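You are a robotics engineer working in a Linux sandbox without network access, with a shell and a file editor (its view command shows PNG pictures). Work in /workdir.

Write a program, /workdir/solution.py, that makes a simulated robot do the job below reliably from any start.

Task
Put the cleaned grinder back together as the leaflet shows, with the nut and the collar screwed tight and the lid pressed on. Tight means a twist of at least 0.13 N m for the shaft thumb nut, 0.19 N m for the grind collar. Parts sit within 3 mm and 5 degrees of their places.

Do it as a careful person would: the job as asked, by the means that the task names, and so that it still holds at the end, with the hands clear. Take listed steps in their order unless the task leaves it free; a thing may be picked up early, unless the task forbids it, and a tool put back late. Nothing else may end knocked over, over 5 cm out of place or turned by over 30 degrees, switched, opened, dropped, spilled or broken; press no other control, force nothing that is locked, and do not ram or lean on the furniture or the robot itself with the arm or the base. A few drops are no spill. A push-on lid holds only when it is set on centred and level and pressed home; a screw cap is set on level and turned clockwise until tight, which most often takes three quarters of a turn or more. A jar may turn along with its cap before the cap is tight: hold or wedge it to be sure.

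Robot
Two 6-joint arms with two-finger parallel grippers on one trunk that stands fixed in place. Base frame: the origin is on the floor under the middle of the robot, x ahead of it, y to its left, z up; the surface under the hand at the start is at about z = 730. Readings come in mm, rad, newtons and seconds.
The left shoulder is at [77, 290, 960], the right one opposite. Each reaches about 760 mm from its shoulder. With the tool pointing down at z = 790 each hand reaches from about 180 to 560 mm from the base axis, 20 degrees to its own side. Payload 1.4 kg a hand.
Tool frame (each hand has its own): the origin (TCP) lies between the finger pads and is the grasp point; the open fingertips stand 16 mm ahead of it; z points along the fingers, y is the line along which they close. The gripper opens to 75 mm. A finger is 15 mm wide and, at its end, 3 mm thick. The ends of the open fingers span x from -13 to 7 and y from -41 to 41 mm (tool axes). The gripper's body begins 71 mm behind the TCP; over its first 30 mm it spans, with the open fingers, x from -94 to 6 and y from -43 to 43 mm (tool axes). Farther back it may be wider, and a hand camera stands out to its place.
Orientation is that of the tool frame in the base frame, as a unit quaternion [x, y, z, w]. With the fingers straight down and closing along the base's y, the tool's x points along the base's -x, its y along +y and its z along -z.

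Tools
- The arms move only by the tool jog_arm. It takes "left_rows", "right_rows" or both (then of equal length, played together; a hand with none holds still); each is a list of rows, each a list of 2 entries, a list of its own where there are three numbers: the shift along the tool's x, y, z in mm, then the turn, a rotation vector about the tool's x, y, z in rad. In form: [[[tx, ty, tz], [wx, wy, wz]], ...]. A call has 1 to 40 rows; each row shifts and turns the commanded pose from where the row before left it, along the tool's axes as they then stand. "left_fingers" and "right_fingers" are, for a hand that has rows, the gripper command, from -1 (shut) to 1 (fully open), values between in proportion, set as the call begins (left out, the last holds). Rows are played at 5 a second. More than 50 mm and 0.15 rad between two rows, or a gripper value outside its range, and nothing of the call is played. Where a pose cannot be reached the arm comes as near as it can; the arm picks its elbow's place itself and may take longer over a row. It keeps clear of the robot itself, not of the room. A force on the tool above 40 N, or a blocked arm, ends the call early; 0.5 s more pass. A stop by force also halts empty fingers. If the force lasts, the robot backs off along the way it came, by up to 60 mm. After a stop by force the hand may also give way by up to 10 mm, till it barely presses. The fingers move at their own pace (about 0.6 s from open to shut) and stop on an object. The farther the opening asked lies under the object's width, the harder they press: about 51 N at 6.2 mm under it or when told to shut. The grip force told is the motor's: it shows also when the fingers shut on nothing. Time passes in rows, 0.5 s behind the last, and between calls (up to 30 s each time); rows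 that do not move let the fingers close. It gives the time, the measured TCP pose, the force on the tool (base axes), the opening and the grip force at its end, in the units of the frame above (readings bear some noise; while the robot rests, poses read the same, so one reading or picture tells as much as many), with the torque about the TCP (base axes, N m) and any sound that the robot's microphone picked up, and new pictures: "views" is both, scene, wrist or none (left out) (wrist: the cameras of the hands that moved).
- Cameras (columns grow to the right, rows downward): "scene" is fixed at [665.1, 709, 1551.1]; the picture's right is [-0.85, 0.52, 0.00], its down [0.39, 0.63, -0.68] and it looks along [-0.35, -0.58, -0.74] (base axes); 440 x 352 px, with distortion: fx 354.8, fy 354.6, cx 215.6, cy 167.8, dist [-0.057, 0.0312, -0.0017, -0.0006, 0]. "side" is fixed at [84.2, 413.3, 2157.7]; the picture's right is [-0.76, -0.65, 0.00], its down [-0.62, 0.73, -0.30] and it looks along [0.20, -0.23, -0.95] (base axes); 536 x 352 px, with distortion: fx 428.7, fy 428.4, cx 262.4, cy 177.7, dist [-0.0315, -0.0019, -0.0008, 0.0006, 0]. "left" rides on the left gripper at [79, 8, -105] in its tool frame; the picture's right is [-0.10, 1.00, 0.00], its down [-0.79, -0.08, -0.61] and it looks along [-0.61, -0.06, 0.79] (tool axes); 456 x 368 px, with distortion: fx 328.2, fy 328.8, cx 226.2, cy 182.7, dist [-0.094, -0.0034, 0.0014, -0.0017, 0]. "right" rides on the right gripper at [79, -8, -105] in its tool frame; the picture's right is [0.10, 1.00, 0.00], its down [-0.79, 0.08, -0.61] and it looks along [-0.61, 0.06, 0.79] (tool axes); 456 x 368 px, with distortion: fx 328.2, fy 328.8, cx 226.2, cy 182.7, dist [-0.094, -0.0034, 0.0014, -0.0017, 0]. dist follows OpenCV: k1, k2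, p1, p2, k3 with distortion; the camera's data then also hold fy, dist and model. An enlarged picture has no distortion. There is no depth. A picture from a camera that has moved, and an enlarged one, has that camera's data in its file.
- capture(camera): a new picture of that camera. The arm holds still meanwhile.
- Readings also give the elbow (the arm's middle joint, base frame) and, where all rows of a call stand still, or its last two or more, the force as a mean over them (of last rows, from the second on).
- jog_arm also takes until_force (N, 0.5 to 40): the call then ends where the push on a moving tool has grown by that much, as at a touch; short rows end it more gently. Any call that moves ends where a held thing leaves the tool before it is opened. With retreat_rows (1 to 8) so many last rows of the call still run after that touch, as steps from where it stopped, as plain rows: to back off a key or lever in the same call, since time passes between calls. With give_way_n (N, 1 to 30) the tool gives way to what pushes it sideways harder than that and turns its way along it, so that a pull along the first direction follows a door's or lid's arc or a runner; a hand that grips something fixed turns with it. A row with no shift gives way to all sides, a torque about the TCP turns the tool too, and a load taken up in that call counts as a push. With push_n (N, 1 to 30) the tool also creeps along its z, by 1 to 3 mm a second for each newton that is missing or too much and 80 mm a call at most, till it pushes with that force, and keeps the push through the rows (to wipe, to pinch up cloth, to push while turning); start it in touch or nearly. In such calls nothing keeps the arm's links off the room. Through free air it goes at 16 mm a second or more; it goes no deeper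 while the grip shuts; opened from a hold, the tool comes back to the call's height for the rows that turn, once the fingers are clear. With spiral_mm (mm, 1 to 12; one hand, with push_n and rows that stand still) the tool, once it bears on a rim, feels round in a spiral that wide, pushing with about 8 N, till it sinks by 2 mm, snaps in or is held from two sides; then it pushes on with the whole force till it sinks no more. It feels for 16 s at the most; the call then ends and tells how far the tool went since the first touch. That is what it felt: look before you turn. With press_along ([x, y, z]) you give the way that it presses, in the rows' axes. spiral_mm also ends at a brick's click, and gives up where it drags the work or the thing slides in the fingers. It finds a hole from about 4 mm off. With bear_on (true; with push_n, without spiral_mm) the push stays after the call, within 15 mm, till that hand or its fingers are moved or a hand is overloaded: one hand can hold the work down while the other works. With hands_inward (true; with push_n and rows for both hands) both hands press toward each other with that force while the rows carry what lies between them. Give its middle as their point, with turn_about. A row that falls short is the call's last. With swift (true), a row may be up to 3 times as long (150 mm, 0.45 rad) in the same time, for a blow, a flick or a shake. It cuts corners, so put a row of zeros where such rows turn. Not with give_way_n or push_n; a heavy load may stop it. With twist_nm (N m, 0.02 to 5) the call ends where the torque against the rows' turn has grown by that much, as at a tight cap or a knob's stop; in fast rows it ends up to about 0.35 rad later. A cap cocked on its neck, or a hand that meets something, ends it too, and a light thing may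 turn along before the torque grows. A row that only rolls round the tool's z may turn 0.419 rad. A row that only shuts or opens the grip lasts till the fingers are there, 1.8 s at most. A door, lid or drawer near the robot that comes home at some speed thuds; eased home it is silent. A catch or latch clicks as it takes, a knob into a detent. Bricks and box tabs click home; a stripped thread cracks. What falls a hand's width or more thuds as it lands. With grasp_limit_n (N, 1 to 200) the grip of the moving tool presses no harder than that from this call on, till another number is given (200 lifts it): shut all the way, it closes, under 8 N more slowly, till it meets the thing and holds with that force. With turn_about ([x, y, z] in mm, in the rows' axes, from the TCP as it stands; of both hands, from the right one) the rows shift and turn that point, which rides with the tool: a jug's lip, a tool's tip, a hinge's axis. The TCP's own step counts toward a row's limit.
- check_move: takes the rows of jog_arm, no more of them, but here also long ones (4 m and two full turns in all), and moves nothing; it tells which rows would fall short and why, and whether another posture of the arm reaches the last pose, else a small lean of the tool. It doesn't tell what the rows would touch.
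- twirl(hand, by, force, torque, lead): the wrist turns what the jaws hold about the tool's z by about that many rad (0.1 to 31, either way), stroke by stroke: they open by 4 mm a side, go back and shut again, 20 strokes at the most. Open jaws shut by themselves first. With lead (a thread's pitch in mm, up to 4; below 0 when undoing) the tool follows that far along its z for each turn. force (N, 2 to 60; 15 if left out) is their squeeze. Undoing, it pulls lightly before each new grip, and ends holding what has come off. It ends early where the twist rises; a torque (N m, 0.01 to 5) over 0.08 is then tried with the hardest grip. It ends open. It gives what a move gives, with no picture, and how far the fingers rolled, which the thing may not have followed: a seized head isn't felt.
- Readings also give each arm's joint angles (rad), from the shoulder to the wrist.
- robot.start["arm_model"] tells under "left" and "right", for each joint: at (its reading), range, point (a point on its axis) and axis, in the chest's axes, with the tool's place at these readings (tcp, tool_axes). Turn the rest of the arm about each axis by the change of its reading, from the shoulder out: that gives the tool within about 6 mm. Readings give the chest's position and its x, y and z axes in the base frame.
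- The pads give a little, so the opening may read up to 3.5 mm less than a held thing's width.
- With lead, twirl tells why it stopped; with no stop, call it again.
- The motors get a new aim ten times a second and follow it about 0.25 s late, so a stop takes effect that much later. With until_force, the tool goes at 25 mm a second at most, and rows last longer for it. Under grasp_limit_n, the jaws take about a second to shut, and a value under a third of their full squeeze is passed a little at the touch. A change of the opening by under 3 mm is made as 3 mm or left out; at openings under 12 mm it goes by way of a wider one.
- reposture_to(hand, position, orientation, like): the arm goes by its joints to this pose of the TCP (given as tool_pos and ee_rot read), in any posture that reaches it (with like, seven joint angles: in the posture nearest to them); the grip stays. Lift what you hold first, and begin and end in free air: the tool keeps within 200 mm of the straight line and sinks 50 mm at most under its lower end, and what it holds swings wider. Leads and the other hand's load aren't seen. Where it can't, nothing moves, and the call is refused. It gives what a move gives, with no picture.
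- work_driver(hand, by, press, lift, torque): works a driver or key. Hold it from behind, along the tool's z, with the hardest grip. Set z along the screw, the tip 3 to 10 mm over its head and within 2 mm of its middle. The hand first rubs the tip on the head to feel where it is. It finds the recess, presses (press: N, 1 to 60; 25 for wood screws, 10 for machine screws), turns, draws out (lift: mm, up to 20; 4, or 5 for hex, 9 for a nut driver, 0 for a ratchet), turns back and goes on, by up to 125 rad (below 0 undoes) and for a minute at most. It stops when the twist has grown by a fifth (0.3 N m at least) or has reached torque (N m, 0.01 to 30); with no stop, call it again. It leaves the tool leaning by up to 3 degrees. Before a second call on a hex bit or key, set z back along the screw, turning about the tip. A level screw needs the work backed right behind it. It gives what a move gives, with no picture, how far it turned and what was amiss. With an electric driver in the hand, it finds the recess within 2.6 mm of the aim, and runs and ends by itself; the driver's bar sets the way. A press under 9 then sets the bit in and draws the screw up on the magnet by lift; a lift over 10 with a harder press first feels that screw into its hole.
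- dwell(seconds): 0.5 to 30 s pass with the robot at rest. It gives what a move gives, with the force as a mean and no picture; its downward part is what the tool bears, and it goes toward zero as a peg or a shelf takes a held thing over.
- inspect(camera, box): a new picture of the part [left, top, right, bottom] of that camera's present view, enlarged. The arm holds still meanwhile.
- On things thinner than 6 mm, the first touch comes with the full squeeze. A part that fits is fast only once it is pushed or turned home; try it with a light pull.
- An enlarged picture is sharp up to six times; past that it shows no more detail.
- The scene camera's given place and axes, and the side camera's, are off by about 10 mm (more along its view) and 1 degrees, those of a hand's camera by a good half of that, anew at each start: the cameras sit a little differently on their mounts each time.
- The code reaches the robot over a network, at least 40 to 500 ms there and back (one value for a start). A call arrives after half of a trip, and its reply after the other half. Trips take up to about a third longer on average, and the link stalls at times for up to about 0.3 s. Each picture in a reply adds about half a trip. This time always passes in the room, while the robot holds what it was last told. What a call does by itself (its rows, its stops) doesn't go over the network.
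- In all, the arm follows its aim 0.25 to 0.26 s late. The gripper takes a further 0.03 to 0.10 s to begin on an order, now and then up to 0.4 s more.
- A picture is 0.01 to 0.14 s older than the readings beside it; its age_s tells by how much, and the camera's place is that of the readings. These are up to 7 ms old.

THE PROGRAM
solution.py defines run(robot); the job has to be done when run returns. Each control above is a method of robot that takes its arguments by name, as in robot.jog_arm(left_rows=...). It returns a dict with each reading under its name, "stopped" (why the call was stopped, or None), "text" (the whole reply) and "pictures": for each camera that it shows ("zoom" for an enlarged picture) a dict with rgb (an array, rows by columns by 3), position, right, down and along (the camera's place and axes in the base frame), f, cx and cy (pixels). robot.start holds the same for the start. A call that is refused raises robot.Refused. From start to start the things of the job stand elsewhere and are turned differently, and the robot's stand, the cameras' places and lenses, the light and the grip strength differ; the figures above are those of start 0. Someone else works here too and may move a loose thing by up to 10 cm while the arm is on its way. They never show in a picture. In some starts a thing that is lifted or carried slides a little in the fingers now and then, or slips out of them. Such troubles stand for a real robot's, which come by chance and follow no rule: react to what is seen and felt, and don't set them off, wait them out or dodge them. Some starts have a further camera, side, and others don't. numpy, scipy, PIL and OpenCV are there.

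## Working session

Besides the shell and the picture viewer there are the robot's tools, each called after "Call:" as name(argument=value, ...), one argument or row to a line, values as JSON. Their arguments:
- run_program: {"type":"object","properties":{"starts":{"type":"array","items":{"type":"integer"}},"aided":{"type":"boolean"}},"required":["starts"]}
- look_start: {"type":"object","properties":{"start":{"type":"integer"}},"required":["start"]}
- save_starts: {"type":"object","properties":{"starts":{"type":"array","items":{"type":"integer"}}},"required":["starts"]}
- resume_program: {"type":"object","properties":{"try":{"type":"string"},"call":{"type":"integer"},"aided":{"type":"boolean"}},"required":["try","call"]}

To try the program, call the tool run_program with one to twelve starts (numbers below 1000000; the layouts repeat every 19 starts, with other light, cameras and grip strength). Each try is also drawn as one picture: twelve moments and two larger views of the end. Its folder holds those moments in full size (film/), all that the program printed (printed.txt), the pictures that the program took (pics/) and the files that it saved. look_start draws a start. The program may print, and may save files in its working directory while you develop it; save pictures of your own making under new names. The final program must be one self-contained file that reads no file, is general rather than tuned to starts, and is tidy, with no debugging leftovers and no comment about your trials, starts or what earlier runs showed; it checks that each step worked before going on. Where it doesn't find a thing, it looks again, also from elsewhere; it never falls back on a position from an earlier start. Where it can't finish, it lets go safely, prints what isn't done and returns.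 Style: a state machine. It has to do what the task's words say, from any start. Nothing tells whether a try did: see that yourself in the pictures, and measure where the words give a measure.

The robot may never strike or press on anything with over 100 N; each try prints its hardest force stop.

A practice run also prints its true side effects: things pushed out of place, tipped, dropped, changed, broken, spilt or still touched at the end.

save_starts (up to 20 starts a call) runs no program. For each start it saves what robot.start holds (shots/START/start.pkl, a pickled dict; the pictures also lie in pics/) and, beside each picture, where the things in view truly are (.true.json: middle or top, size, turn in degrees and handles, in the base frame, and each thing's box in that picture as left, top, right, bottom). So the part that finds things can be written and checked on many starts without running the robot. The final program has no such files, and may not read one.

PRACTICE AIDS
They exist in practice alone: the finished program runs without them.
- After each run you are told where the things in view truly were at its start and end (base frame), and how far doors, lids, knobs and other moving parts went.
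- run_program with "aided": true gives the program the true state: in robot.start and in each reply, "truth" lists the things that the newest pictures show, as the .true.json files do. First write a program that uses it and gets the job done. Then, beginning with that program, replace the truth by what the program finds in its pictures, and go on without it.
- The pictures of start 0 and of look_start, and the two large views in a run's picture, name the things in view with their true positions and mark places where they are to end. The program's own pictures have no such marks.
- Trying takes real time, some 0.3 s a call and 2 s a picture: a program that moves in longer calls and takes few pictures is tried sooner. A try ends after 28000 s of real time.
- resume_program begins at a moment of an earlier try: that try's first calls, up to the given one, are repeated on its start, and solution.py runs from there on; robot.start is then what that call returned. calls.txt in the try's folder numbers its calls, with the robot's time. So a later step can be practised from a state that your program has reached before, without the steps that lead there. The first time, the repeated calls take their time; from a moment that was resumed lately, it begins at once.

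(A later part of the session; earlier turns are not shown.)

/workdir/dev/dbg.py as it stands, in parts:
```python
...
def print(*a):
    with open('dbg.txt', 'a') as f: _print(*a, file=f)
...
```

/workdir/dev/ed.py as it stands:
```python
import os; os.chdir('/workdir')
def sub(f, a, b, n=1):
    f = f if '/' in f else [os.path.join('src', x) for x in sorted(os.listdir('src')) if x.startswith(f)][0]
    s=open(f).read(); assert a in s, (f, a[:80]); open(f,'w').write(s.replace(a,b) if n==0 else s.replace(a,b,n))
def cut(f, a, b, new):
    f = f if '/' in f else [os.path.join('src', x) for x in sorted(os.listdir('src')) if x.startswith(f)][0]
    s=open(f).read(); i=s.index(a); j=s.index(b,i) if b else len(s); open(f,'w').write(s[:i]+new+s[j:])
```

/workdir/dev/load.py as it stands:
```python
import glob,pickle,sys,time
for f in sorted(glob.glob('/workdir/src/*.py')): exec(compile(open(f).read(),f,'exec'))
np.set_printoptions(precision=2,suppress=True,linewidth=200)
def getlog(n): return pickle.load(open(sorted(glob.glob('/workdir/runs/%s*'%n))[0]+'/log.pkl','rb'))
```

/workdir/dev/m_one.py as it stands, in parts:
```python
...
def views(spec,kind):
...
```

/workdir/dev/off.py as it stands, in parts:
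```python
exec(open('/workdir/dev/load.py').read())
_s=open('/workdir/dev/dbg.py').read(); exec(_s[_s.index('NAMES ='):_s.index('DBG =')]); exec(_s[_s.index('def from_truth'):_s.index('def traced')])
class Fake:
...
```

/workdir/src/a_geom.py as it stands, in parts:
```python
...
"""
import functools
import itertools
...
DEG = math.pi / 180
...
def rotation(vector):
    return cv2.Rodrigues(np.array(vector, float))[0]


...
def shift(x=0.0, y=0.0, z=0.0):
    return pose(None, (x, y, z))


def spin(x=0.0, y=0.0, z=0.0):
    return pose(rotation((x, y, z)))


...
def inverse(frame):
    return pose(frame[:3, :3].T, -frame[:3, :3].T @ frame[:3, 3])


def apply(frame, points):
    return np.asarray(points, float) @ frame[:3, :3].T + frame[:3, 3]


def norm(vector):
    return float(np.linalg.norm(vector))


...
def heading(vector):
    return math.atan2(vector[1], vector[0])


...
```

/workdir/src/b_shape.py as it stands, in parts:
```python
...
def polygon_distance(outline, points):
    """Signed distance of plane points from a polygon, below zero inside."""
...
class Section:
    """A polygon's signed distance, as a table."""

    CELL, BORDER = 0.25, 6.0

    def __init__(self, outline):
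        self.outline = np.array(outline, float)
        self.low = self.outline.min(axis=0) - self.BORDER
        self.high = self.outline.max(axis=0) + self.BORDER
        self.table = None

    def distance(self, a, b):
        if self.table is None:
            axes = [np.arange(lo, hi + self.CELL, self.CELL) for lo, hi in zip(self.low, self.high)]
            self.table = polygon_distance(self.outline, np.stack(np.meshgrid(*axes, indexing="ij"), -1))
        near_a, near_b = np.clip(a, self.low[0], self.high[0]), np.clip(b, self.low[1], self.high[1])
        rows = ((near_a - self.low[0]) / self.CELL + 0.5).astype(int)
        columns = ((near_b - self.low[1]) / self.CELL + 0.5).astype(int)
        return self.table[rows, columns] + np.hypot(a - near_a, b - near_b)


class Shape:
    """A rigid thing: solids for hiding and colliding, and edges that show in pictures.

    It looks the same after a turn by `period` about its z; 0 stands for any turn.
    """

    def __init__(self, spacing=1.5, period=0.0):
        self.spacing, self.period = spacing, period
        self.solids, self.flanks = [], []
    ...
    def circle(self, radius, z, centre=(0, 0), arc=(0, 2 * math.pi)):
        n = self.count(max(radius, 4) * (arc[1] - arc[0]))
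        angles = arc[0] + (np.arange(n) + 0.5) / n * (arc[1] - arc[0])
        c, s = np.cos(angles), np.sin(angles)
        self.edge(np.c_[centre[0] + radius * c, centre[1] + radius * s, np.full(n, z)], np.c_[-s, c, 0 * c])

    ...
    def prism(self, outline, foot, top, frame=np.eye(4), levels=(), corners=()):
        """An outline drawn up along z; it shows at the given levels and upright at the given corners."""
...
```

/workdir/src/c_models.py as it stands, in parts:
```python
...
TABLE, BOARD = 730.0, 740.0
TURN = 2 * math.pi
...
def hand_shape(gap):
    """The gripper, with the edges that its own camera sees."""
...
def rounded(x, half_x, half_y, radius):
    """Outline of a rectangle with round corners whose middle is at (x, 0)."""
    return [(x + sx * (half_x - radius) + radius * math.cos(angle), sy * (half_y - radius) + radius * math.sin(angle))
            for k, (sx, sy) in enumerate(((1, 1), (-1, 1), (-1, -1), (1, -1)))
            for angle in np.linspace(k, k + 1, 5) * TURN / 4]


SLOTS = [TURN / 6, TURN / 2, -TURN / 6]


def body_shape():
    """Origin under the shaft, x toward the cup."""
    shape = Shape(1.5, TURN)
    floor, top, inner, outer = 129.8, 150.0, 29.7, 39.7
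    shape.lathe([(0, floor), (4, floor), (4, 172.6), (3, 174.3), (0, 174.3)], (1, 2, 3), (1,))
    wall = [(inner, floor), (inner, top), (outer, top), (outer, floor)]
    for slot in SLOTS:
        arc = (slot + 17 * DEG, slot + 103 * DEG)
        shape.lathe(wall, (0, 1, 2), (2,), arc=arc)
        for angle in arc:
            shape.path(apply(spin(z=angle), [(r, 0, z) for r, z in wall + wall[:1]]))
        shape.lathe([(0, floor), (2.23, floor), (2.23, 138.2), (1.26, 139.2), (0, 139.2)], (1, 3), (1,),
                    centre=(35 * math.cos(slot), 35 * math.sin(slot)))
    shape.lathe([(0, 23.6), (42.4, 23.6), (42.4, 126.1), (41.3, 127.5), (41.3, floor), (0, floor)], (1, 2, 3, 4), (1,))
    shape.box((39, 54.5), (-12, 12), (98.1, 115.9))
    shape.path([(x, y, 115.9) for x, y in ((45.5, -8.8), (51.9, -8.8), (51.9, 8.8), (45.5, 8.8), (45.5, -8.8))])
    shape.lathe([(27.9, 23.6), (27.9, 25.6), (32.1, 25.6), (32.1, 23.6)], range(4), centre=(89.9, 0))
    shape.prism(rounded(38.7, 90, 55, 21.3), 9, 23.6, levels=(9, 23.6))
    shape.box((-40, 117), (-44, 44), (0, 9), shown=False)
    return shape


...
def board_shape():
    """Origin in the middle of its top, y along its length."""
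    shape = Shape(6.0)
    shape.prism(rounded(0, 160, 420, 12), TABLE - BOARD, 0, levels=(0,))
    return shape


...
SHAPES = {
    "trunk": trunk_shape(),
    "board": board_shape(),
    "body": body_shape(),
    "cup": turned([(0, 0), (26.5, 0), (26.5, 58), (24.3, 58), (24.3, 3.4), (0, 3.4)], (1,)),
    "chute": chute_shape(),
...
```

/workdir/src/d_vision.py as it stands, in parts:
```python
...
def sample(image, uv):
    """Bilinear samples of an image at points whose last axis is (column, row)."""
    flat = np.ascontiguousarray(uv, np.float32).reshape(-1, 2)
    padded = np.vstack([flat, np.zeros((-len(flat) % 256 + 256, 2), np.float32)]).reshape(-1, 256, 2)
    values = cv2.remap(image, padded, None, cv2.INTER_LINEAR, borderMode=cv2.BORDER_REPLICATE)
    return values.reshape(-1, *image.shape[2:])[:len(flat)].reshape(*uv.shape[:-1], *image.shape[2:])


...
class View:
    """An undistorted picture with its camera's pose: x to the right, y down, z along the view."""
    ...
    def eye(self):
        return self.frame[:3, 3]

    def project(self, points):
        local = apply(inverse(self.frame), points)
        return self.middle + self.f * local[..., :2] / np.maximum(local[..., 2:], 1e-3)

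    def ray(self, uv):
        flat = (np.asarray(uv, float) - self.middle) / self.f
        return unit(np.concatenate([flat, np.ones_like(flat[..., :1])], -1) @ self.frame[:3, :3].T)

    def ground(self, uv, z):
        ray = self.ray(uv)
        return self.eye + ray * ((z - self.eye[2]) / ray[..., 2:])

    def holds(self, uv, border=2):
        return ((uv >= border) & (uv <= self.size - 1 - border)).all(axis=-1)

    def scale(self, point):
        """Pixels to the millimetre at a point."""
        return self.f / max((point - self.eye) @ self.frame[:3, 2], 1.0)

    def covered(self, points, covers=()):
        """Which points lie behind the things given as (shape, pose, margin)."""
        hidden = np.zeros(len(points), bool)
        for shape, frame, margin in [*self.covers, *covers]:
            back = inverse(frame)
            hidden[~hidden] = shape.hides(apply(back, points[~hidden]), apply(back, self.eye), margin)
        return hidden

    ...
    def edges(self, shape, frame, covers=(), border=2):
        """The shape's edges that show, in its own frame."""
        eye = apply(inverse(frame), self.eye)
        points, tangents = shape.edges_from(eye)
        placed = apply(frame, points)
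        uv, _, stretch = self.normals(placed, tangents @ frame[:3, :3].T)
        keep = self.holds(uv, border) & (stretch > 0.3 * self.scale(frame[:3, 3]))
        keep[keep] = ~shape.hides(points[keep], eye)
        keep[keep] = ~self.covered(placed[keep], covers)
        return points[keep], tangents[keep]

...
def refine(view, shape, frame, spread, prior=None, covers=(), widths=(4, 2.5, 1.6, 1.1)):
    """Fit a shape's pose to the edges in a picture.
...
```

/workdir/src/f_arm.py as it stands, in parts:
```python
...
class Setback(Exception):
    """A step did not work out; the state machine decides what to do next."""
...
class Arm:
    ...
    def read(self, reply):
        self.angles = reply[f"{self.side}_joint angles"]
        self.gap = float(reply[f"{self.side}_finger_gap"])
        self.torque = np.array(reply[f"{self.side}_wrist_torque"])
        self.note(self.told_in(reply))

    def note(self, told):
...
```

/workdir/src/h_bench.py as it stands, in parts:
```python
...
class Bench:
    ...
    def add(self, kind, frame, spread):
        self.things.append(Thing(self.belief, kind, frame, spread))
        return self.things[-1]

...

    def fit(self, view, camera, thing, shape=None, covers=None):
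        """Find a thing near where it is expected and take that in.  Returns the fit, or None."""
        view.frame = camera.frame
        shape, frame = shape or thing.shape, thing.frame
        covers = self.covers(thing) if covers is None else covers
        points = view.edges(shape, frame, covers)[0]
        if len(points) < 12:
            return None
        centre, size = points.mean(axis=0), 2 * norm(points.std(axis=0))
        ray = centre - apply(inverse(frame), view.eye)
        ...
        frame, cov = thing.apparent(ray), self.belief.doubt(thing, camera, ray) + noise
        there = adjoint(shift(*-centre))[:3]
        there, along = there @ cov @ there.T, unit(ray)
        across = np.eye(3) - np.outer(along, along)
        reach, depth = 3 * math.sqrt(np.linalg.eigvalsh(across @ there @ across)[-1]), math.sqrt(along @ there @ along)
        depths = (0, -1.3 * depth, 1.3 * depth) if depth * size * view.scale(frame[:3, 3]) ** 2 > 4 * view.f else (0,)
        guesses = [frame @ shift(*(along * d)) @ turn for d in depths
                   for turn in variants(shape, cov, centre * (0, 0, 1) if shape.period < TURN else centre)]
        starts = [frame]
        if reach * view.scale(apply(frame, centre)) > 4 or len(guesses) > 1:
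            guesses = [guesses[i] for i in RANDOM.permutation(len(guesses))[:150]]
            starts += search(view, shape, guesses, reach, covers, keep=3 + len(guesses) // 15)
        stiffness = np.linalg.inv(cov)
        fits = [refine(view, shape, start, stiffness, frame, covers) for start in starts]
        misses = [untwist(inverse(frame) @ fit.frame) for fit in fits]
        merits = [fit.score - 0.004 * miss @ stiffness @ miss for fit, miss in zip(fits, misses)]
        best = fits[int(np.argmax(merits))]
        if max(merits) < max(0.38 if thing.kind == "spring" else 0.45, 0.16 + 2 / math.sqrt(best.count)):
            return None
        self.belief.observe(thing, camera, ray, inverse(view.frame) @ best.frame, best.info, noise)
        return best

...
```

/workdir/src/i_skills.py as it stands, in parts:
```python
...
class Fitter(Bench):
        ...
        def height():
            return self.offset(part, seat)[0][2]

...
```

```bash
cd /workdir; cat > dev/sv.py <<'E'
exec(open('/workdir/dev/load.py').read())
def surveys(): return sorted(glob.glob('/workdir/runs/*/survey.pkl'))
def getsurvey(n):
    d=pickle.load(open([f for f in surveys() if f.endswith('start%d/survey.pkl'%n)][-1],'rb'))
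    for v in d['views']: v['rgb']=cv2.imdecode(v['png'],1)
    return d
E
python3 - <<'E'
exec(open('/workdir/dev/sv.py').read())
print([f.split('/')[-2] for f in surveys()])
d=getsurvey(8)
ims=[cv2.resize(v['rgb'][::-1,::-1,::-1],None,fx=.45,fy=.45,interpolation=cv2.INTER_AREA) for v in d['views']]
cv2.imwrite('tmp/a.png',np.vstack([np.hstack(ims[i:i+4]) for i in (0,4,8)]))
ims=[cv2.resize(getsurvey(int(f.split('start')[1].split('/')[0]))['views'][1]['rgb'][::-1,::-1,::-1],None,fx=.33,fy=.33,interpolation=cv2.INTER_AREA) for f in surveys()]
cv2.imwrite('tmp/b.png',np.vstack([np.hstack(ims[i:i+5]) for i in range(0,20,5)]))
E
```

```text
['034_start1', '034_start10', '034_start11', '034_start13', '034_start14', '034_start15', '034_start18', '034_start2', '034_start3', '034_start4', '034_start5', '034_start7', '035_start0', '035_start17', '035_start20', '035_start24', '035_start26', '035_start32', '035_start6', '035_start8']
```

View /workdir/tmp/a.png

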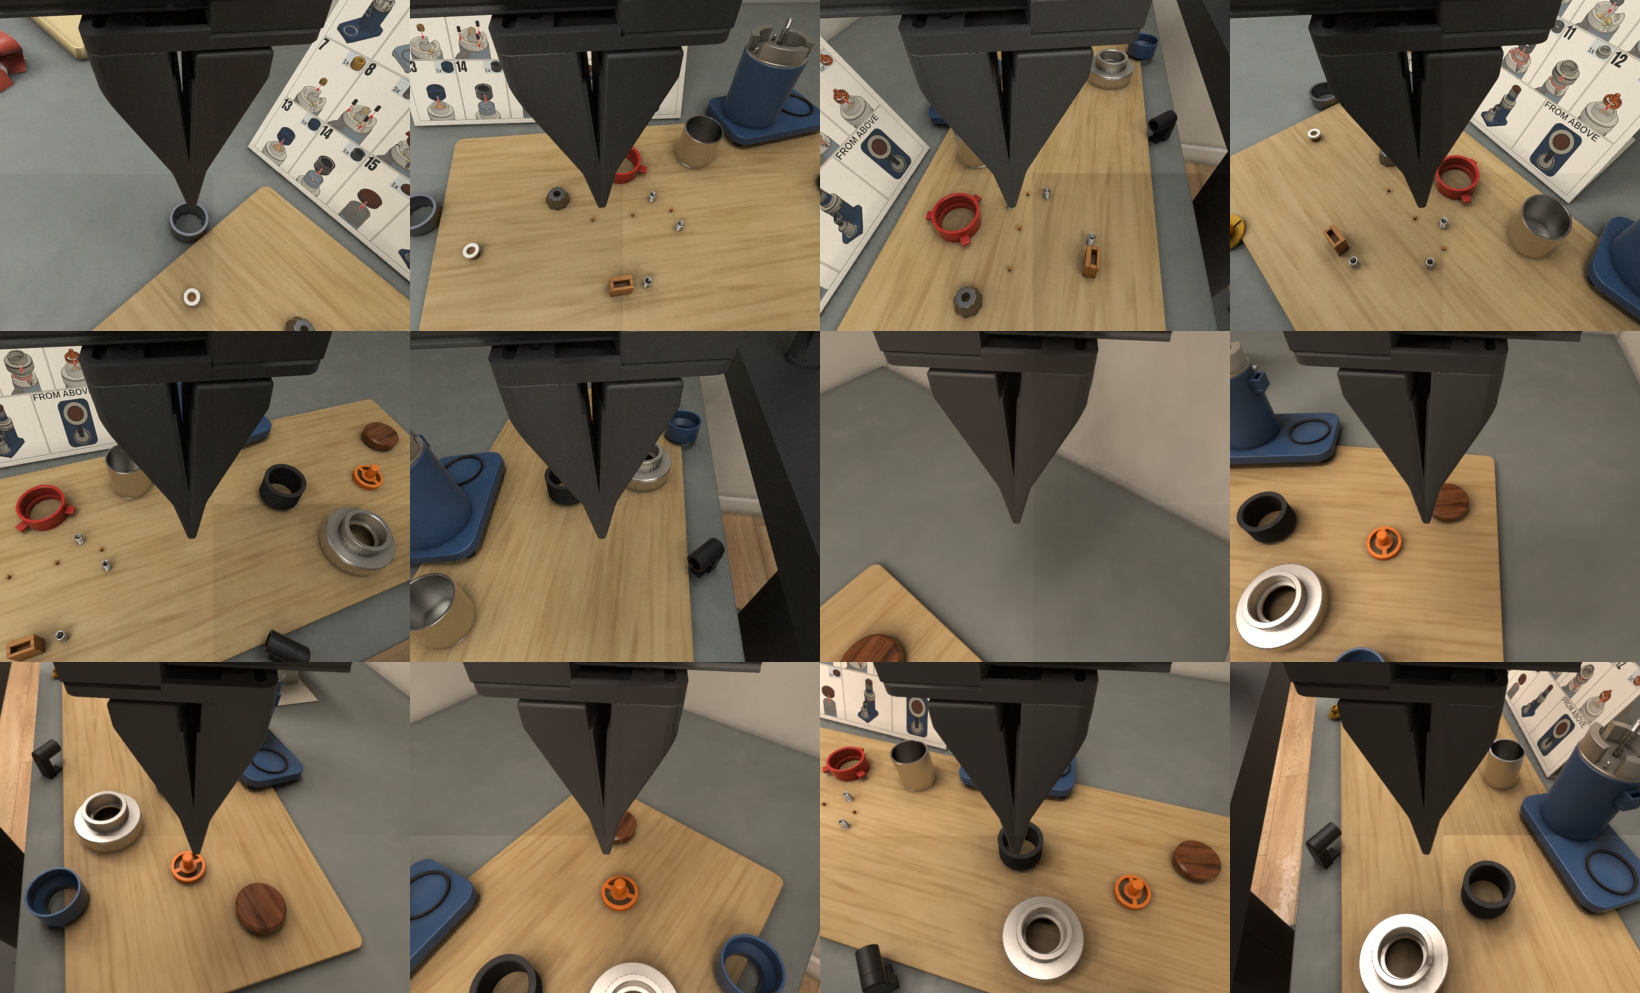

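View /workdir/tmp/b.png

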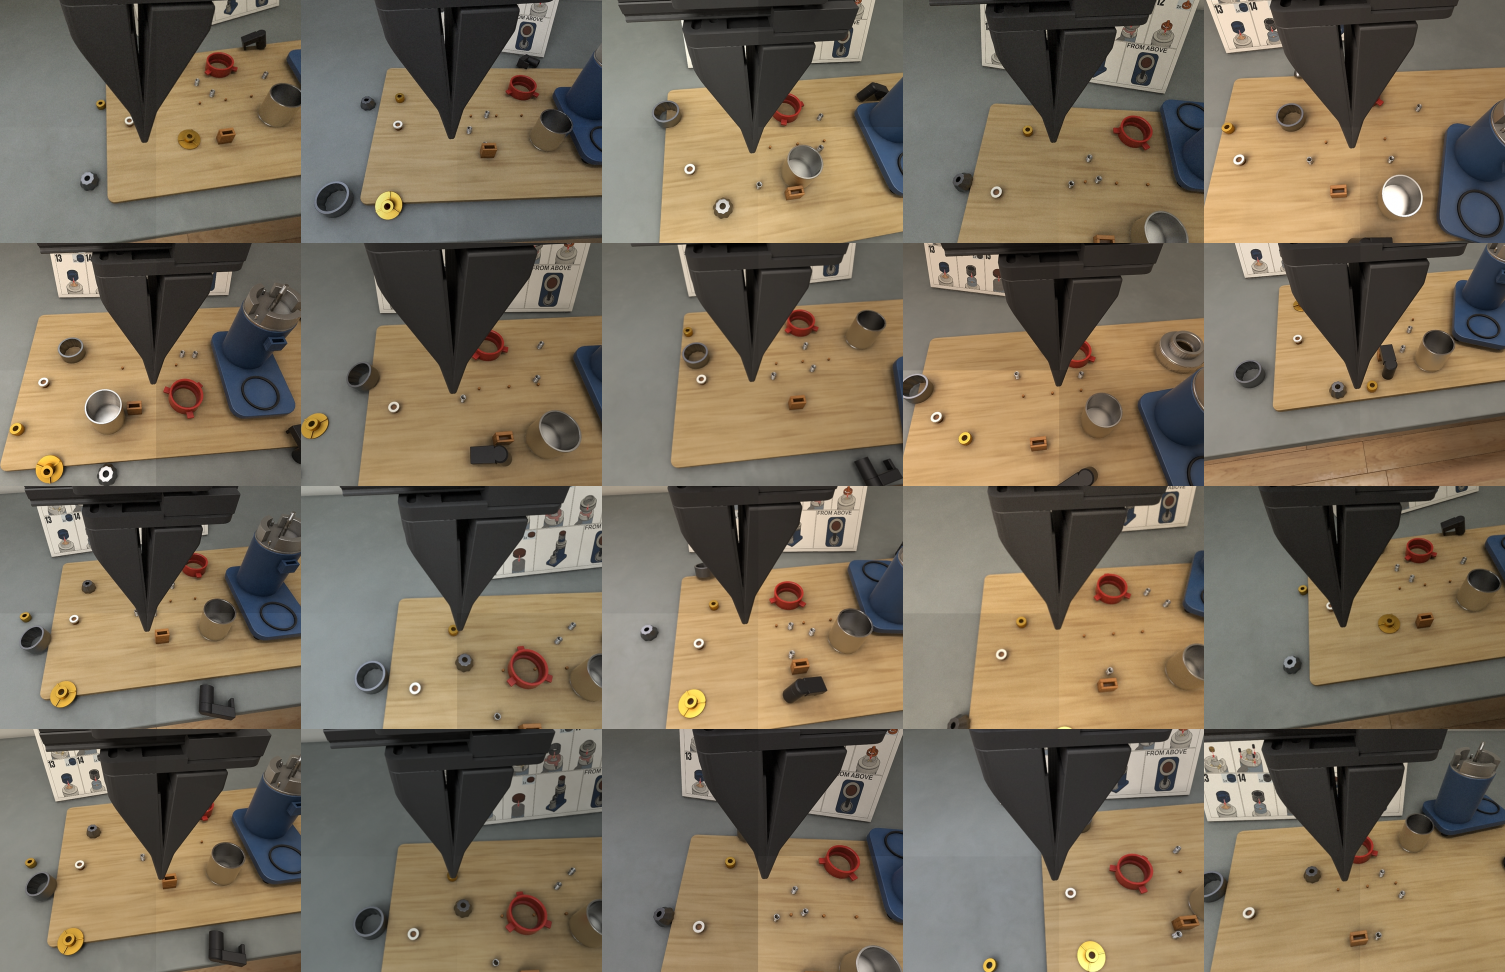

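```bash
cd /workdir; python3 - <<'E'
exec(open('/workdir/dev/sv.py').read())
import json
seen={}
for f in surveys():
    n=int(f.split('start')[1].split('/')[0]); d=pickle.load(open(f,'rb'))
    T={t['name']:t for t in d['truth']}
    if n%19 in seen: continue
    seen[n%19]=1
    g=lambda k:(T[k]['centre'],T[k]['yaw'],T[k]['tilt']) if k in T else None
    print(n,'board',g('grinder parts board'),'leaf',g('grinder leaflet'),'sp',g('white spacer')[0],'chute',g('grinder chute'),len(d['truth']))
    for k in T:
        if k not in seen and k not in ('grinder parts board',): seen[k]=1; print('      ',k,T[k]['centre'],T[k].get('size')) if n!=1 or 'leaf' in k else 0
print([t for t in d['truth'] if 'leaf' in t['name'] or 'board' in t['name'] or 'chute' in t['name']])
E
```

```text
1 board None leaf None sp [477.0, 319.0, 750.0] chute ([649.0, 15.0, 757.0], -4.0, 23) 16
10 board None leaf None sp [480.0, 370.0, 750.0] chute ([677.0, 65.0, 744.0], 138.0, 90) 16
11 board None leaf None sp [380.0, 370.0, 750.0] chute ([494.0, -8.0, 757.0], 177.0, 23) 16
13 board None leaf None sp [330.0, 370.0, 750.0] chute ([208.0, 222.0, 757.0], 9.0, 23) 16
14 board None leaf None sp [380.0, 470.0, 750.0] chute ([243.0, 271.0, 757.0], 176.0, 23) 16
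15 board None leaf None sp [429.0, 473.0, 750.0] chute ([299.0, 52.0, 750.0], -84.0, 4) 16
18 board None leaf None sp [380.0, 370.0, 750.0] chute ([295.0, 231.0, 757.0], -6.0, 23) 16
2 board None leaf None sp [430.0, 370.0, 750.0] chute ([257.0, 111.0, 741.0], -151.0, 90) 16
3 board None leaf None sp [380.0, 470.0, 750.0] chute ([260.0, 258.0, 757.0], 22.0, 23) 16
4 board None leaf None sp [530.0, 370.0, 750.0] chute ([444.0, 210.0, 761.0], -90.0, 3) 16
5 board None leaf None sp [480.0, 420.0, 750.0] chute ([302.0, 195.0, 741.0], -177.0, 90) 16
7 board None leaf None sp [325.0, 355.0, 750.0] chute ([207.0, 203.0, 757.0], 138.0, 23) 16
0 board None leaf None sp [414.0, 368.0, 750.0] chute ([319.0, 210.0, 757.0], -172.0, 23) 16
17 board None leaf None sp [370.0, 374.0, 750.0] chute ([218.0, 66.0, 755.0], 37.0, 90) 16
6 board None leaf None sp [380.0, 270.0, 750.0] chute ([236.0, -113.0, 750.0], -88.0, 4) 17
       walnut bellows lid [525.0, -449.0, 749.0] [57.0, 57.0, 18.0]
8 board None leaf None sp [380.0, 420.0, 750.0] chute ([226.0, 22.0, 755.0], 134.0, 90) 16
[{'name': 'grinder chute', 'centre': [226.0, 22.0, 755.0], 'size': [22.0, 50.0, 40.0], 'yaw': 134.0, 'tilt': 90, 'foot_top_z': [730.0, 780.0]}]
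```

```bash
cd /workdir; python3 - <<'E'
exec(open('/workdir/dev/sv.py').read())
ims=[]
for n in (8,1,4,7,13,6,32,20):
    d=getsurvey(n); v=View(d['start']['pictures']['scene']); 
    w=v.tone[...,0]-v.tone[...,2]
    gx,gy=np.meshgrid(np.arange(1000,0,-5.),np.arange(850,-850,-5.),indexing='ij')
    uv=v.project(np.stack([gx,gy,740+0*gx],-1))
    o=sample(v.rgb,uv)*v.holds(uv)[...,None]; ww=sample(w,uv)*v.holds(uv)
    ims.append(np.hstack([o[...,::-1],cv2.applyColorMap(np.clip(128+2*ww,0,255).astype(np.uint8),cv2.COLORMAP_JET)]))
    print(n,d['start']['pictures']['scene']['position'],list(d['start']['pictures']))
cv2.imwrite('tmp/a.png',np.vstack([np.hstack(ims[i:i+2]) for i in range(0,8,2)]))
E
```

```text
8 [ 180.4  811.7 1530.8] ['scene', 'right', 'left', 'side']
1 [ 785.1  553.2 1655.5] ['scene', 'right', 'left', 'side']
4 [ 341.7  853.4 1446.7] ['scene', 'right', 'left', 'side']
7 [  55.2  767.  1454.3] ['scene', 'right', 'left', 'side']
13 [ 175.6  794.8 1515.4] ['scene', 'right', 'left', 'side']
6 [ 632.9  981.6 1723.7] ['scene', 'right', 'left', 'side']
32 [ 274.   866.7 1409.5] ['scene', 'right', 'left', 'side']
20 [ 798.4  607.9 1601.5] ['scene', 'right', 'left', 'side']
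```

View /workdir/tmp/a.png

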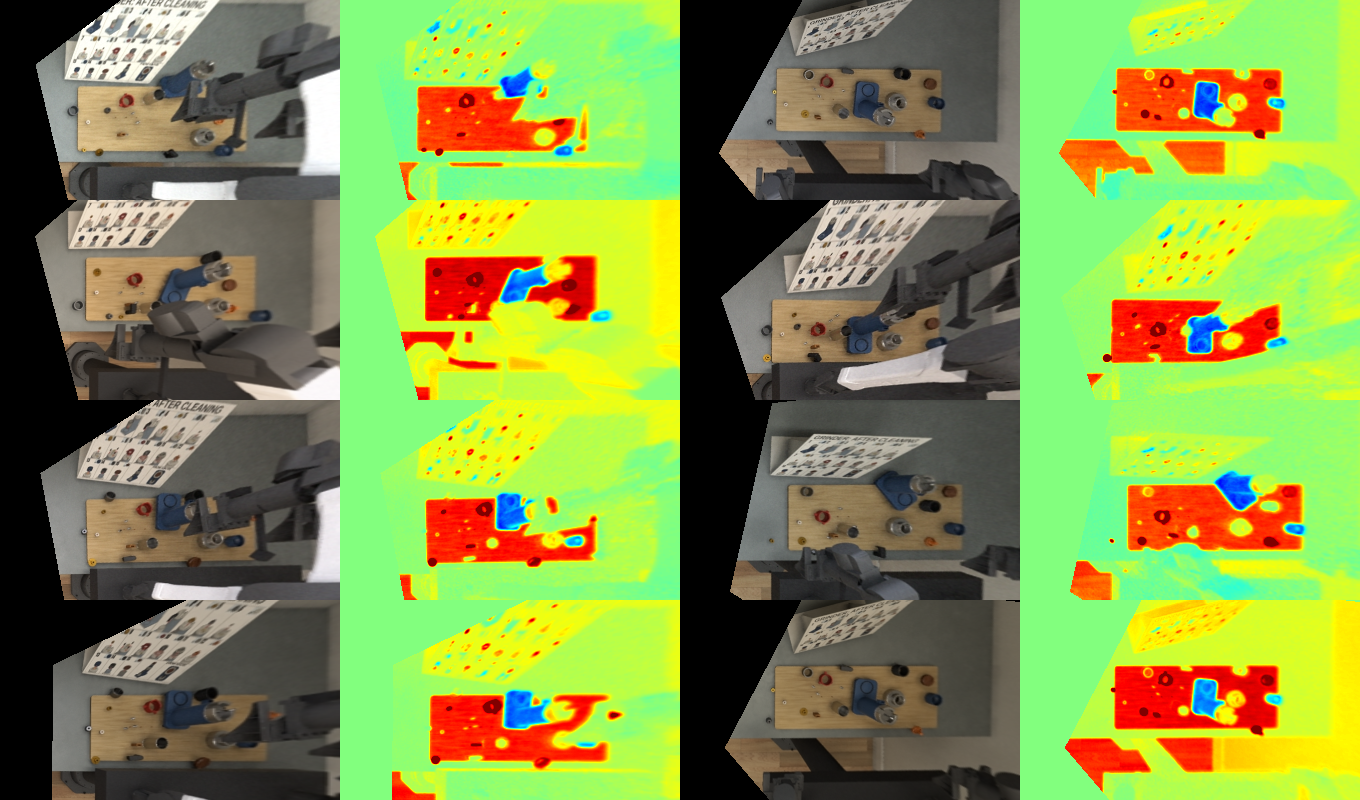

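```bash
cd /workdir; mkdir -p bak/src_1000; cp src/*.py bak/src_1000/; python3 - <<'E'
exec(open('/workdir/dev/ed.py').read())
sub('h_','def fit(self, view, camera, thing, shape=None, covers=None):\n        """Find a thing near where it is expected and take that in.  Returns the fit, or None."""',
 'def fit(self, view, camera, thing, shape=None, covers=None, sketch=None):\n        """Find a thing near where it is expected and take that in; a sketch of its outline may lead the way.\n\n        Returns the fit; False if it is not found, None if it does not show from there.\n        """')
sub('h_','''        starts = [frame]
        if reach * view.scale(apply(frame, centre)) > 4 or len(guesses) > 1:
''','''        starts, stiffness = [frame], np.linalg.inv(cov)
        if sketch:
            starts += [refine(sketch, shape, frame, stiffness, frame, covers, (first, 14, 8, 4, 2.5)).frame for first in (20, 45)]
        elif reach * view.scale(apply(frame, centre)) > 4 or len(guesses) > 1:
''')
sub('h_','''        stiffness = np.linalg.inv(cov)
        fits =''','''        fits =''')
sub('h_','''math.sqrt(best.count)):
            return None''','''math.sqrt(best.count + 1)):
            return False''')
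sub('c_','TABLE - BOARD, 0, levels=(0,))','TABLE - BOARD, 0, levels=(0,))')
E
cat > src/k_find.py <<'E'


# ---------------------------------------------------------------- finding things

CELL = 5.0
GRID = np.stack(np.meshgrid(np.arange(140, 900, CELL), np.arange(-750, 750, CELL), indexing="ij"), -1)


def warmth(view):
    return view.tone[..., 0] - view.tone[..., 2]


def votes_from(views, maps, z):
    """For each cell of the table's plan, the mean of what the views' maps tell about it at a height."""
    points = np.dstack([GRID, np.full(GRID.shape[:2], z)])
    total, count = np.zeros(GRID.shape[:2]), np.zeros(GRID.shape[:2])
    for view, values in zip(views, maps):
        uv = view.project(points)
        shown = view.holds(uv) * sample(view.open, uv)
        total, count = total + shown * sample(values.astype(np.float32), uv), count + shown
    return total / (count + 0.3)


def footprint(votes, outline, yaw):
    """For each cell, the mean of the votes under an outline that is put there, less that of a seam round it."""
    half = math.ceil(np.linalg.norm(outline, axis=1).max() / CELL) + 5
    corners = np.array(outline) @ rotation((0, 0, yaw))[:2, :2].T / CELL + half
    inner = cv2.fillPoly(np.zeros((2 * half + 1,) * 2, np.float32), [np.round(corners[:, ::-1]).astype(np.int32)], 1)
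    seam = cv2.dilate(inner, np.ones((9, 9))) - inner
    return cv2.filter2D(votes, -1, inner / inner.sum() - 0.5 * seam / seam.sum(), borderType=cv2.BORDER_CONSTANT)


def best_place(rate, yaws, z):
    """The pose, at a height, for which rate(yaw) gives the most; and that much."""
    rates = [rate(yaw) for yaw in yaws]
    k = int(np.argmax([values.max() for values in rates]))
    return shift(*GRID.reshape(-1, 2)[rates[k].argmax()], z) @ spin(z=yaws[k]), rates[k].max()


class Finder(Fastener):
    """Finding the board, the body and the parts in pictures of the whole table."""

    def mask(self, view, covers):
        """Note in a view which pixels show the table's plane, unhidden by these things."""
        uv = np.stack(np.meshgrid(*(np.arange(4, size, 8) for size in view.size)), -1).reshape(-1, 2)
        shown = view.ray(uv)[:, 2] < -0.2
        shown[shown] = ~view.covered(view.ground(uv[shown], TABLE), covers)
        shown = cv2.erode(shown.reshape(len(range(4, view.size[1], 8)), -1).astype(np.float32), np.ones((2, 2)))
        view.open = cv2.resize(shown, tuple(view.size))

    def rewind(self, view):
        """Think of the arm that took a picture as standing where it stood then."""
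        view.arm.note(view.told @ inverse(view.arm.camera.anchor))
        view.frame = view.arm.camera.frame

    def find_board(self, views, fixed):
        """Find the board, and from its outline where each hand's camera truly was."""
        wood = [warmth(view) > np.percentile(warmth(view), 25) + 30 for view in views + fixed]
        votes = votes_from(views + fixed, wood, BOARD)
        frame, share = best_place(lambda yaw: footprint(votes, BOARD_OUTLINE, yaw), np.arange(-90, 90, 2) * DEG, BOARD)
        if share < 0.3:
            raise Setback("the board is not to be seen")
        self.board = self.add("board", frame, (12, 12, 0.1, 0.001, 0.001, 0.03))
        for view, mask in zip(views, wood):
            self.rewind(view)
            labels = ndimage.label(ndimage.binary_opening(mask, iterations=3))[0]
            inner = view.project(apply(self.board.frame, np.mgrid[-120:121:20, -380:381:20, :1].reshape(3, -1).T))
            inner = inner[view.holds(inner)].astype(int)
            mask = np.isin(labels, np.setdiff1d(labels[inner[:, 1], inner[:, 0]], 0))
            sketch = copy.copy(view)
            sketch.tone = cv2.GaussianBlur(np.dstack([ndimage.binary_fill_holes(mask)] * 3) * np.float32(100), (0, 0), 1)
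            view.placed = self.fit(view, view.arm.camera, self.board, covers=view.hands, sketch=sketch)
E
python3 - <<'E'
exec(open('/workdir/dev/ed.py').read())
sub('a_','import functools','import copy\nimport functools')
sub('c_','SLOTS = [TURN / 6, TURN / 2, -TURN / 6]','SLOTS = [TURN / 6, TURN / 2, -TURN / 6]\nBOARD_OUTLINE, BASE_OUTLINE = rounded(0, 160, 420, 12), rounded(38.7, 90, 55, 21.3)')
sub('c_','shape.prism(rounded(0, 160, 420, 12),','shape.prism(BOARD_OUTLINE,')
sub('c_','shape.prism(rounded(38.7, 90, 55, 21.3),','shape.prism(BASE_OUTLINE,')
E
cat >> dev/sv.py <<'E'
_s=open('/workdir/dev/dbg.py').read(); exec(_s[_s.index('NAMES ='):_s.index('DBG =')])
STARTS=[int(f.split('start')[-1].split('/')[0]) for f in surveys()]
class Fake:
    class Refused(Exception): pass
    def __init__(s,start): s.start=start
    def check_move(s,**k): return {}
def offline(n,cls=None):
    d=getsurvey(n); b=(cls or Finder)(Fake(d['start'])); views=[]
    for e in d['views']:
        arm=b.arms[e['side']=='right']; arm.read(e['reply']); T=e['told']
        v=View(dict(rgb=e['rgb'],f=e['f'],cx=e['cx'],cy=e['cy'],position=T[:3,3],right=T[:3,0],down=T[:3,1],along=T[:3,2])); v.arm=arm
        b.rewind(v); v.hands=[(hand_shape(0),arm.frame,2.0),(SHAPES['trunk'],np.eye(4),2.0)]; b.mask(v,v.hands); views.append(v)
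    fixed=[View(p) for k,p in d['start']['pictures'].items() if k in ('scene','side')]
    for v in fixed: b.mask(v,[])
    b.truth=d['truth']
    return b,views,fixed
def draw(v,items,scale=1):
    im=np.ascontiguousarray(v.rgb[...,::-1]).copy()
    for shape,frame,col in items:
        p,_=v.edges(shape,frame,getattr(v,'hands',[]))
        for u in v.project(apply(frame,p)): cv2.circle(im,tuple((u*16).astype(int)),14,col,-1,cv2.LINE_AA,4)
    return cv2.resize(im[::-1,::-1],None,fx=scale,fy=scale,interpolation=cv2.INTER_AREA)
def grid(ims,cols,path='tmp/a.png'):
    ims=list(ims)+[ims[0]*0]*(-len(ims)%cols); cv2.imwrite('/workdir/'+path,np.vstack([np.hstack(ims[i:i+cols]) for i in range(0,len(ims),cols)]))
E
cat > dev/o_board.py <<'E'
exec(open('/workdir/dev/sv.py').read())
for n in (map(int,sys.argv[1].split(',')) if len(sys.argv)>1 else STARTS):
    t=time.time(); b,views,fixed=offline(n); t1=time.time(); b.find_board(views,fixed); F=b.board.frame
    sp=[t for t in b.truth if 'spacer' in t['name']][0]['centre']
    print(n,'board',F[:3,3],'%.1f'%(heading(F[:3,0])/DEG),'spacer rel',apply(inverse(F),sp),' '.join('%.2f'%v.placed.score if v.placed else str(v.placed)[0] for v in views),'%.1f %.1f'%(t1-t,time.time()-t1),flush=True)
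for v in views: b.rewind(v)
grid([draw(v,[(b.board.shape,b.board.frame,(0,255,0))],.45) for v in views],4)
E
python3 dev/o_board.py
```

```text
1 board [496.11 -53.25 740.  ] 0.5 spacer rel [-16.09 372.4   10.05] 0.90 0.83 0.89 0.82 0.81 0.84 0.94 0.85 0.83 0.82 0.98 0.87 2.1 2.0
10 board [498.6  -11.75 740.  ] -0.5 spacer rel [-21.82 381.58  10.  ] 0.95 0.80 0.91 0.89 0.82 0.76 0.96 0.88 0.84 0.86 0.86 0.66 0.8 2.2
11 board [396.27  -5.65 740.  ] -0.1 spacer rel [-16.65 375.63   9.99] 0.89 0.88 0.96 0.91 0.94 0.95 0.84 0.84 0.90 0.84 0.89 0.89 0.8 2.2
13 board [353.63 -11.03 740.  ] -0.9 spacer rel [-29.66 380.6   10.08] 0.70 0.80 0.81 0.81 0.67 0.78 0.68 0.66 0.88 0.72 0.58 0.65 0.9 2.1
14 board [397.17  94.64 740.  ] 0.2 spacer rel [-15.97 375.41   9.94] 0.88 0.84 0.78 0.85 0.81 0.80 N 0.85 0.81 0.79 0.84 0.72 0.9 2.1
15 board [454.8  98.  740. ] 1.1 spacer rel [-18.68 375.42   9.98] 0.89 0.80 0.91 0.80 0.92 0.68 N 0.80 0.82 0.75 0.73 0.83 0.8 2.4
18 board [401.33 -10.43 740.  ] -1.1 spacer rel [-28.46 379.96   9.93] 0.88 0.80 0.92 0.87 0.79 0.87 0.97 0.89 0.86 0.74 0.79 0.89 0.8 2.1
2 board [448.07  -5.98 740.  ] -0.0 spacer rel [-18.08 375.98  10.01] 0.85 0.90 0.74 0.84 0.72 0.73 0.81 0.89 0.75 0.86 0.73 0.73 0.9 2.2
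3 board [401.15  96.19 740.  ] 0.0 spacer rel [-21.04 373.82   9.97] 0.90 0.80 0.66 0.82 0.77 0.77 N 0.80 0.77 0.81 0.62 0.68 0.8 2.1
4 board [548.39  -3.43 740.  ] -0.0 spacer rel [-18.63 373.42  10.  ] 0.91 0.87 0.94 0.94 0.92 0.69 0.78 0.75 0.78 0.78 0.92 0.76 0.8 2.2
5 board [499.83  42.79 740.  ] -0.2 spacer rel [-21.41 377.12  10.01] 0.87 0.81 0.95 0.86 0.88 0.57 0.91 0.80 0.89 0.92 0.96 0.81 0.8 2.3
7 board [334.25 -19.1  740.  ] -1.4 spacer rel [-18.51 373.76  10.01] 0.93 0.90 0.89 0.91 0.74 0.87 0.98 0.96 0.88 0.88 0.88 0.88 0.9 2.0
0 board [442.96  -3.09 740.  ] 1.1 spacer rel [-21.68 371.58  10.02] 0.73 0.80 0.89 0.89 0.80 0.79 0.96 0.90 0.78 0.83 0.85 0.78 0.9 2.3
17 board [391.22  -1.23 740.  ] 0.4 spacer rel [-18.41 375.38   9.98] 0.88 0.81 0.86 0.75 0.75 0.74 0.81 0.64 0.95 0.71 0.84 0.73 0.9 2.1
20 board [496.52 -53.48 740.  ] 0.5 spacer rel [-16.47 372.62  10.02] 0.93 0.85 0.88 0.83 0.78 0.88 0.93 0.93 0.82 0.82 0.98 0.85 0.9 2.1
24 board [499.66  45.6  740.  ] -0.0 spacer rel [-19.91 374.39   9.99] 0.88 0.80 0.94 0.89 0.89 0.52 0.98 0.75 0.88 0.94 0.92 0.89 0.8 2.2
26 board [334.53 -18.92 740.  ] -1.3 spacer rel [-18.06 373.61  10.03] 0.95 0.91 0.89 0.91 0.74 0.88 0.97 0.95 0.90 0.88 0.87 0.89 0.8 2.1
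32 board [352.54 -14.65 740.  ] -1.3 spacer rel [-31.46 384.02  10.08] N 0.82 0.85 0.81 0.66 0.73 0.64 F 0.85 0.70 F 0.64 0.9 2.0
6 board [ 398.33 -104.37  740.  ] -0.1 spacer rel [-18.98 374.34  10.05] N 0.92 0.87 0.83 0.69 0.83 0.91 0.77 0.78 0.75 0.71 0.80 0.8 2.3
8 board [400.13  45.   740.  ] -0.1 spacer rel [-20.86 374.96  10.01] 0.93 0.66 0.84 0.75 0.90 0.65 0.93 0.71 0.86 0.80 0.81 0.70 0.9 2.1
```

```bash
cd /workdir; python3 dev/o_board.py 32
```

```text
32 board [352.54 -14.65 740.  ] -1.3 spacer rel [-31.46 384.02  10.08] N 0.82 0.85 0.81 0.66 0.73 0.64 F 0.85 0.70 F 0.64 2.1 2.1
```

View /workdir/tmp/a.png

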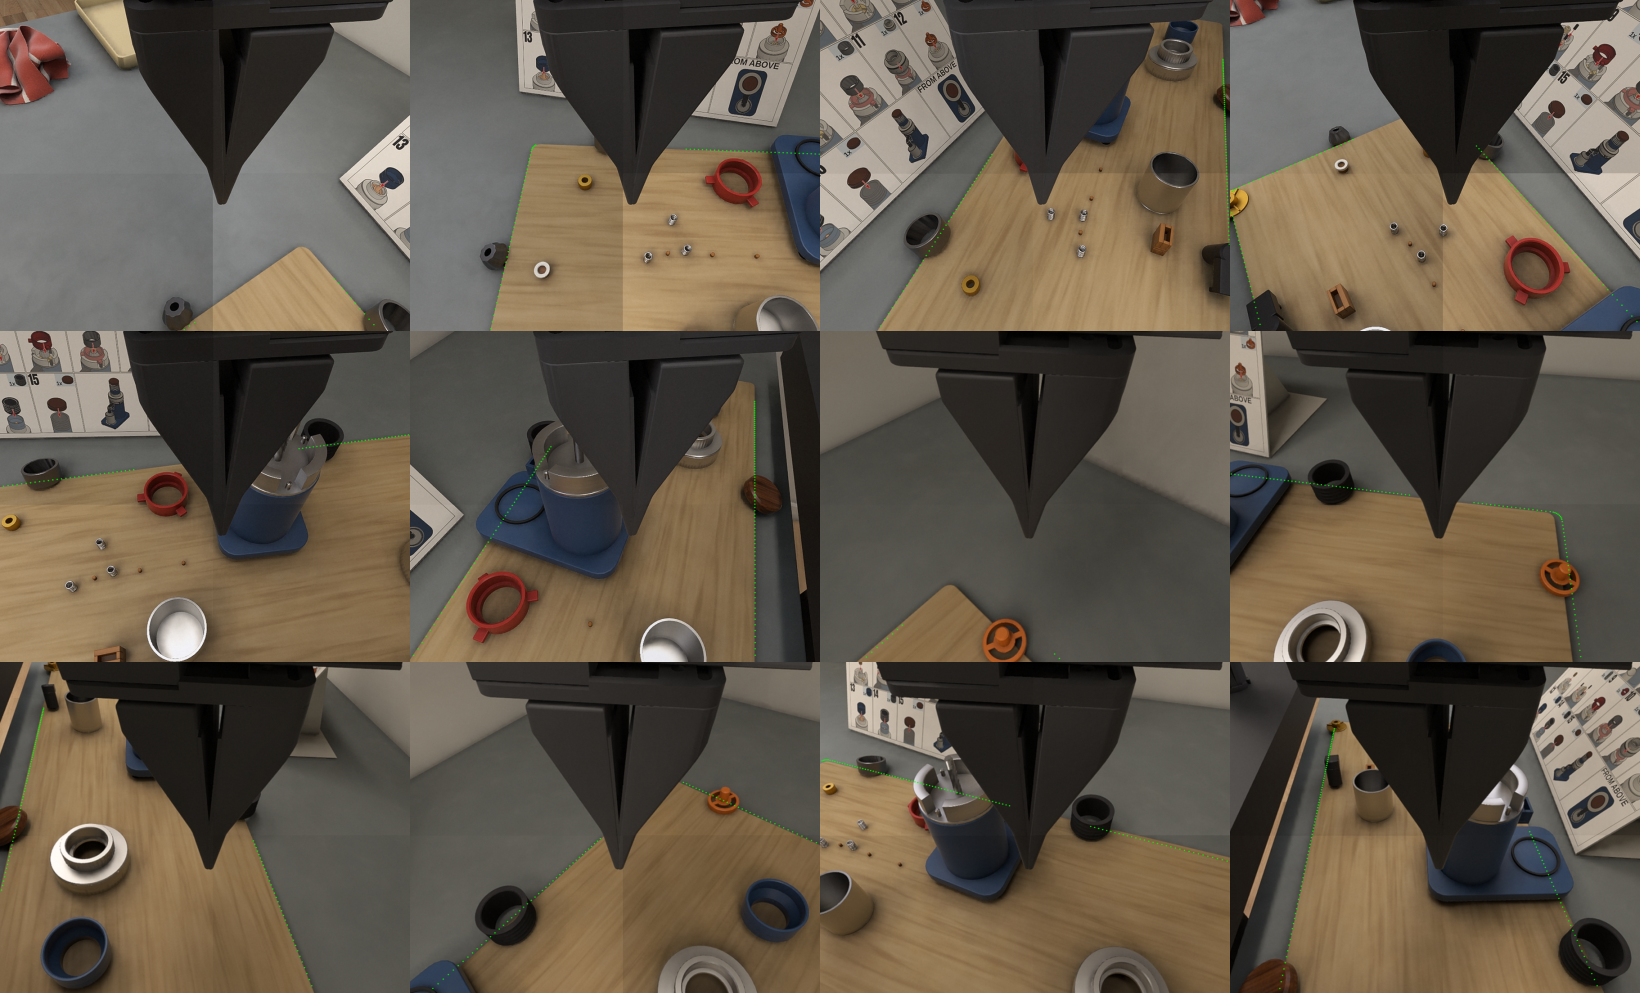

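```bash
cd /workdir; python3 - <<'E'
exec(open('/workdir/dev/ed.py').read())
sub('d_','''    def scale(self, point):
        """Pixels to the millimetre at a point."""
        return self.f / max((point - self.eye) @ self.frame[:3, 2], 1.0)''','''    def scale(self, points):
        """Pixels to the millimetre at points."""
        return self.f / np.maximum((points - self.eye) @ self.frame[:3, 2], 1.0)''')
sub('d_','0.3 * self.scale(frame[:3, 3]))','0.3 * self.scale(placed))')
cut('b_','    CELL, BORDER = 0.25, 6.0','class Shape:','''    BORDER = 6.0

    def __init__(self, outline):
        self.outline = np.array(outline, float)
        self.low = self.outline.min(axis=0) - self.BORDER
        self.high = self.outline.max(axis=0) + self.BORDER
        self.cell, self.table = max(0.25, math.sqrt(np.prod(self.high - self.low)) / 400), None

    def distance(self, a, b):
        if self.table is None:
            axes = [np.arange(lo, hi + self.cell, self.cell) for lo, hi in zip(self.low, self.high)]
            self.table = polygon_distance(self.outline, np.stack(np.meshgrid(*axes, indexing="ij"), -1))
        near_a, near_b = np.clip(a, self.low[0], self.high[0]), np.clip(b, self.low[1], self.high[1])
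        rows = ((near_a - self.low[0]) / self.cell + 0.5).astype(int)
        columns = ((near_b - self.low[1]) / self.cell + 0.5).astype(int)
        return self.table[rows, columns] + np.hypot(a - near_a, b - near_b)


''')
sub('k_','''        for view, mask in zip(views, wood):
''','''        shown = [len(view.edges(self.board.shape, self.board.frame, view.hands)[0]) for view in views]
        for view, mask in ((views[i], wood[i]) for i in np.argsort(shown)[::-1]):
''')
E
cat dev/ed.py; sed -n 25,48p src/b_shape.py; python3 dev/o_board.py 13,18,24,5,10,32
```

```text
import os; os.chdir('/workdir')
def sub(f, a, b, n=1):
    f = f if '/' in f else [os.path.join('src', x) for x in sorted(os.listdir('src')) if x.startswith(f)][0]
    s=open(f).read(); assert a in s, (f, a[:80]); open(f,'w').write(s.replace(a,b) if n==0 else s.replace(a,b,n))
def cut(f, a, b, new):
    f = f if '/' in f else [os.path.join('src', x) for x in sorted(os.listdir('src')) if x.startswith(f)][0]
    s=open(f).read(); i=s.index(a); j=s.index(b,i) if b else len(s); open(f,'w').write(s[:i]+new+s[j:])

class Section:
    """A polygon's signed distance, as a table."""

    BORDER = 6.0

    def __init__(self, outline):
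        self.outline = np.array(outline, float)
        self.low = self.outline.min(axis=0) - self.BORDER
        self.high = self.outline.max(axis=0) + self.BORDER
        self.cell, self.table = max(0.25, math.sqrt(np.prod(self.high - self.low)) / 400), None

    def distance(self, a, b):
        if self.table is None:
            axes = [np.arange(lo, hi + self.cell, self.cell) for lo, hi in zip(self.low, self.high)]
            self.table = polygon_distance(self.outline, np.stack(np.meshgrid(*axes, indexing="ij"), -1))
        near_a, near_b = np.clip(a, self.low[0], self.high[0]), np.clip(b, self.low[1], self.high[1])
        rows = ((near_a - self.low[0]) / self.cell + 0.5).astype(int)
        columns = ((near_b - self.low[1]) / self.cell + 0.5).astype(int)
        return self.table[rows, columns] + np.hypot(a - near_a, b - near_b)


class Shape:
    """A rigid thing: solids for hiding and colliding, and edges that show in pictures.
13 board [354.96  -9.95 740.  ] 0.1 spacer rel [-23.99 380.01  10.01] 0.84 0.79 0.77 0.77 0.66 0.72 0.85 0.66 0.89 0.73 0.59 0.59 1.2 2.3
18 board [399.33  -8.55 740.  ] 0.1 spacer rel [-19.   378.57   9.92] 0.86 0.85 0.93 0.85 0.78 0.90 0.97 0.90 0.87 0.75 0.79 0.89 1.0 2.5
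24 board [499.08  45.67 739.99] -0.3 spacer rel [-20.74 374.24  10.01] 0.89 0.76 0.92 0.89 0.85 F 0.76 0.88 0.90 0.95 0.97 0.84 0.9 2.5
5 board [499.64  43.39 740.  ] 0.1 spacer rel [-19.21 376.63  10.02] 0.87 0.76 0.95 0.86 0.89 0.60 0.79 0.90 0.89 0.93 0.91 0.78 0.9 2.6
10 board [497.39 -12.35 739.99] -0.7 spacer rel [-22.03 382.11  10.01] 0.95 0.80 0.92 0.89 0.83 0.72 0.96 0.79 0.79 0.85 0.85 0.70 0.9 2.5
32 board [356.16 -10.98 740.  ] 0.3 spacer rel [-24.24 381.11   9.98] 0.86 0.79 0.85 0.80 0.71 0.73 0.84 0.64 0.87 0.70 F 0.55 0.9 2.2
```

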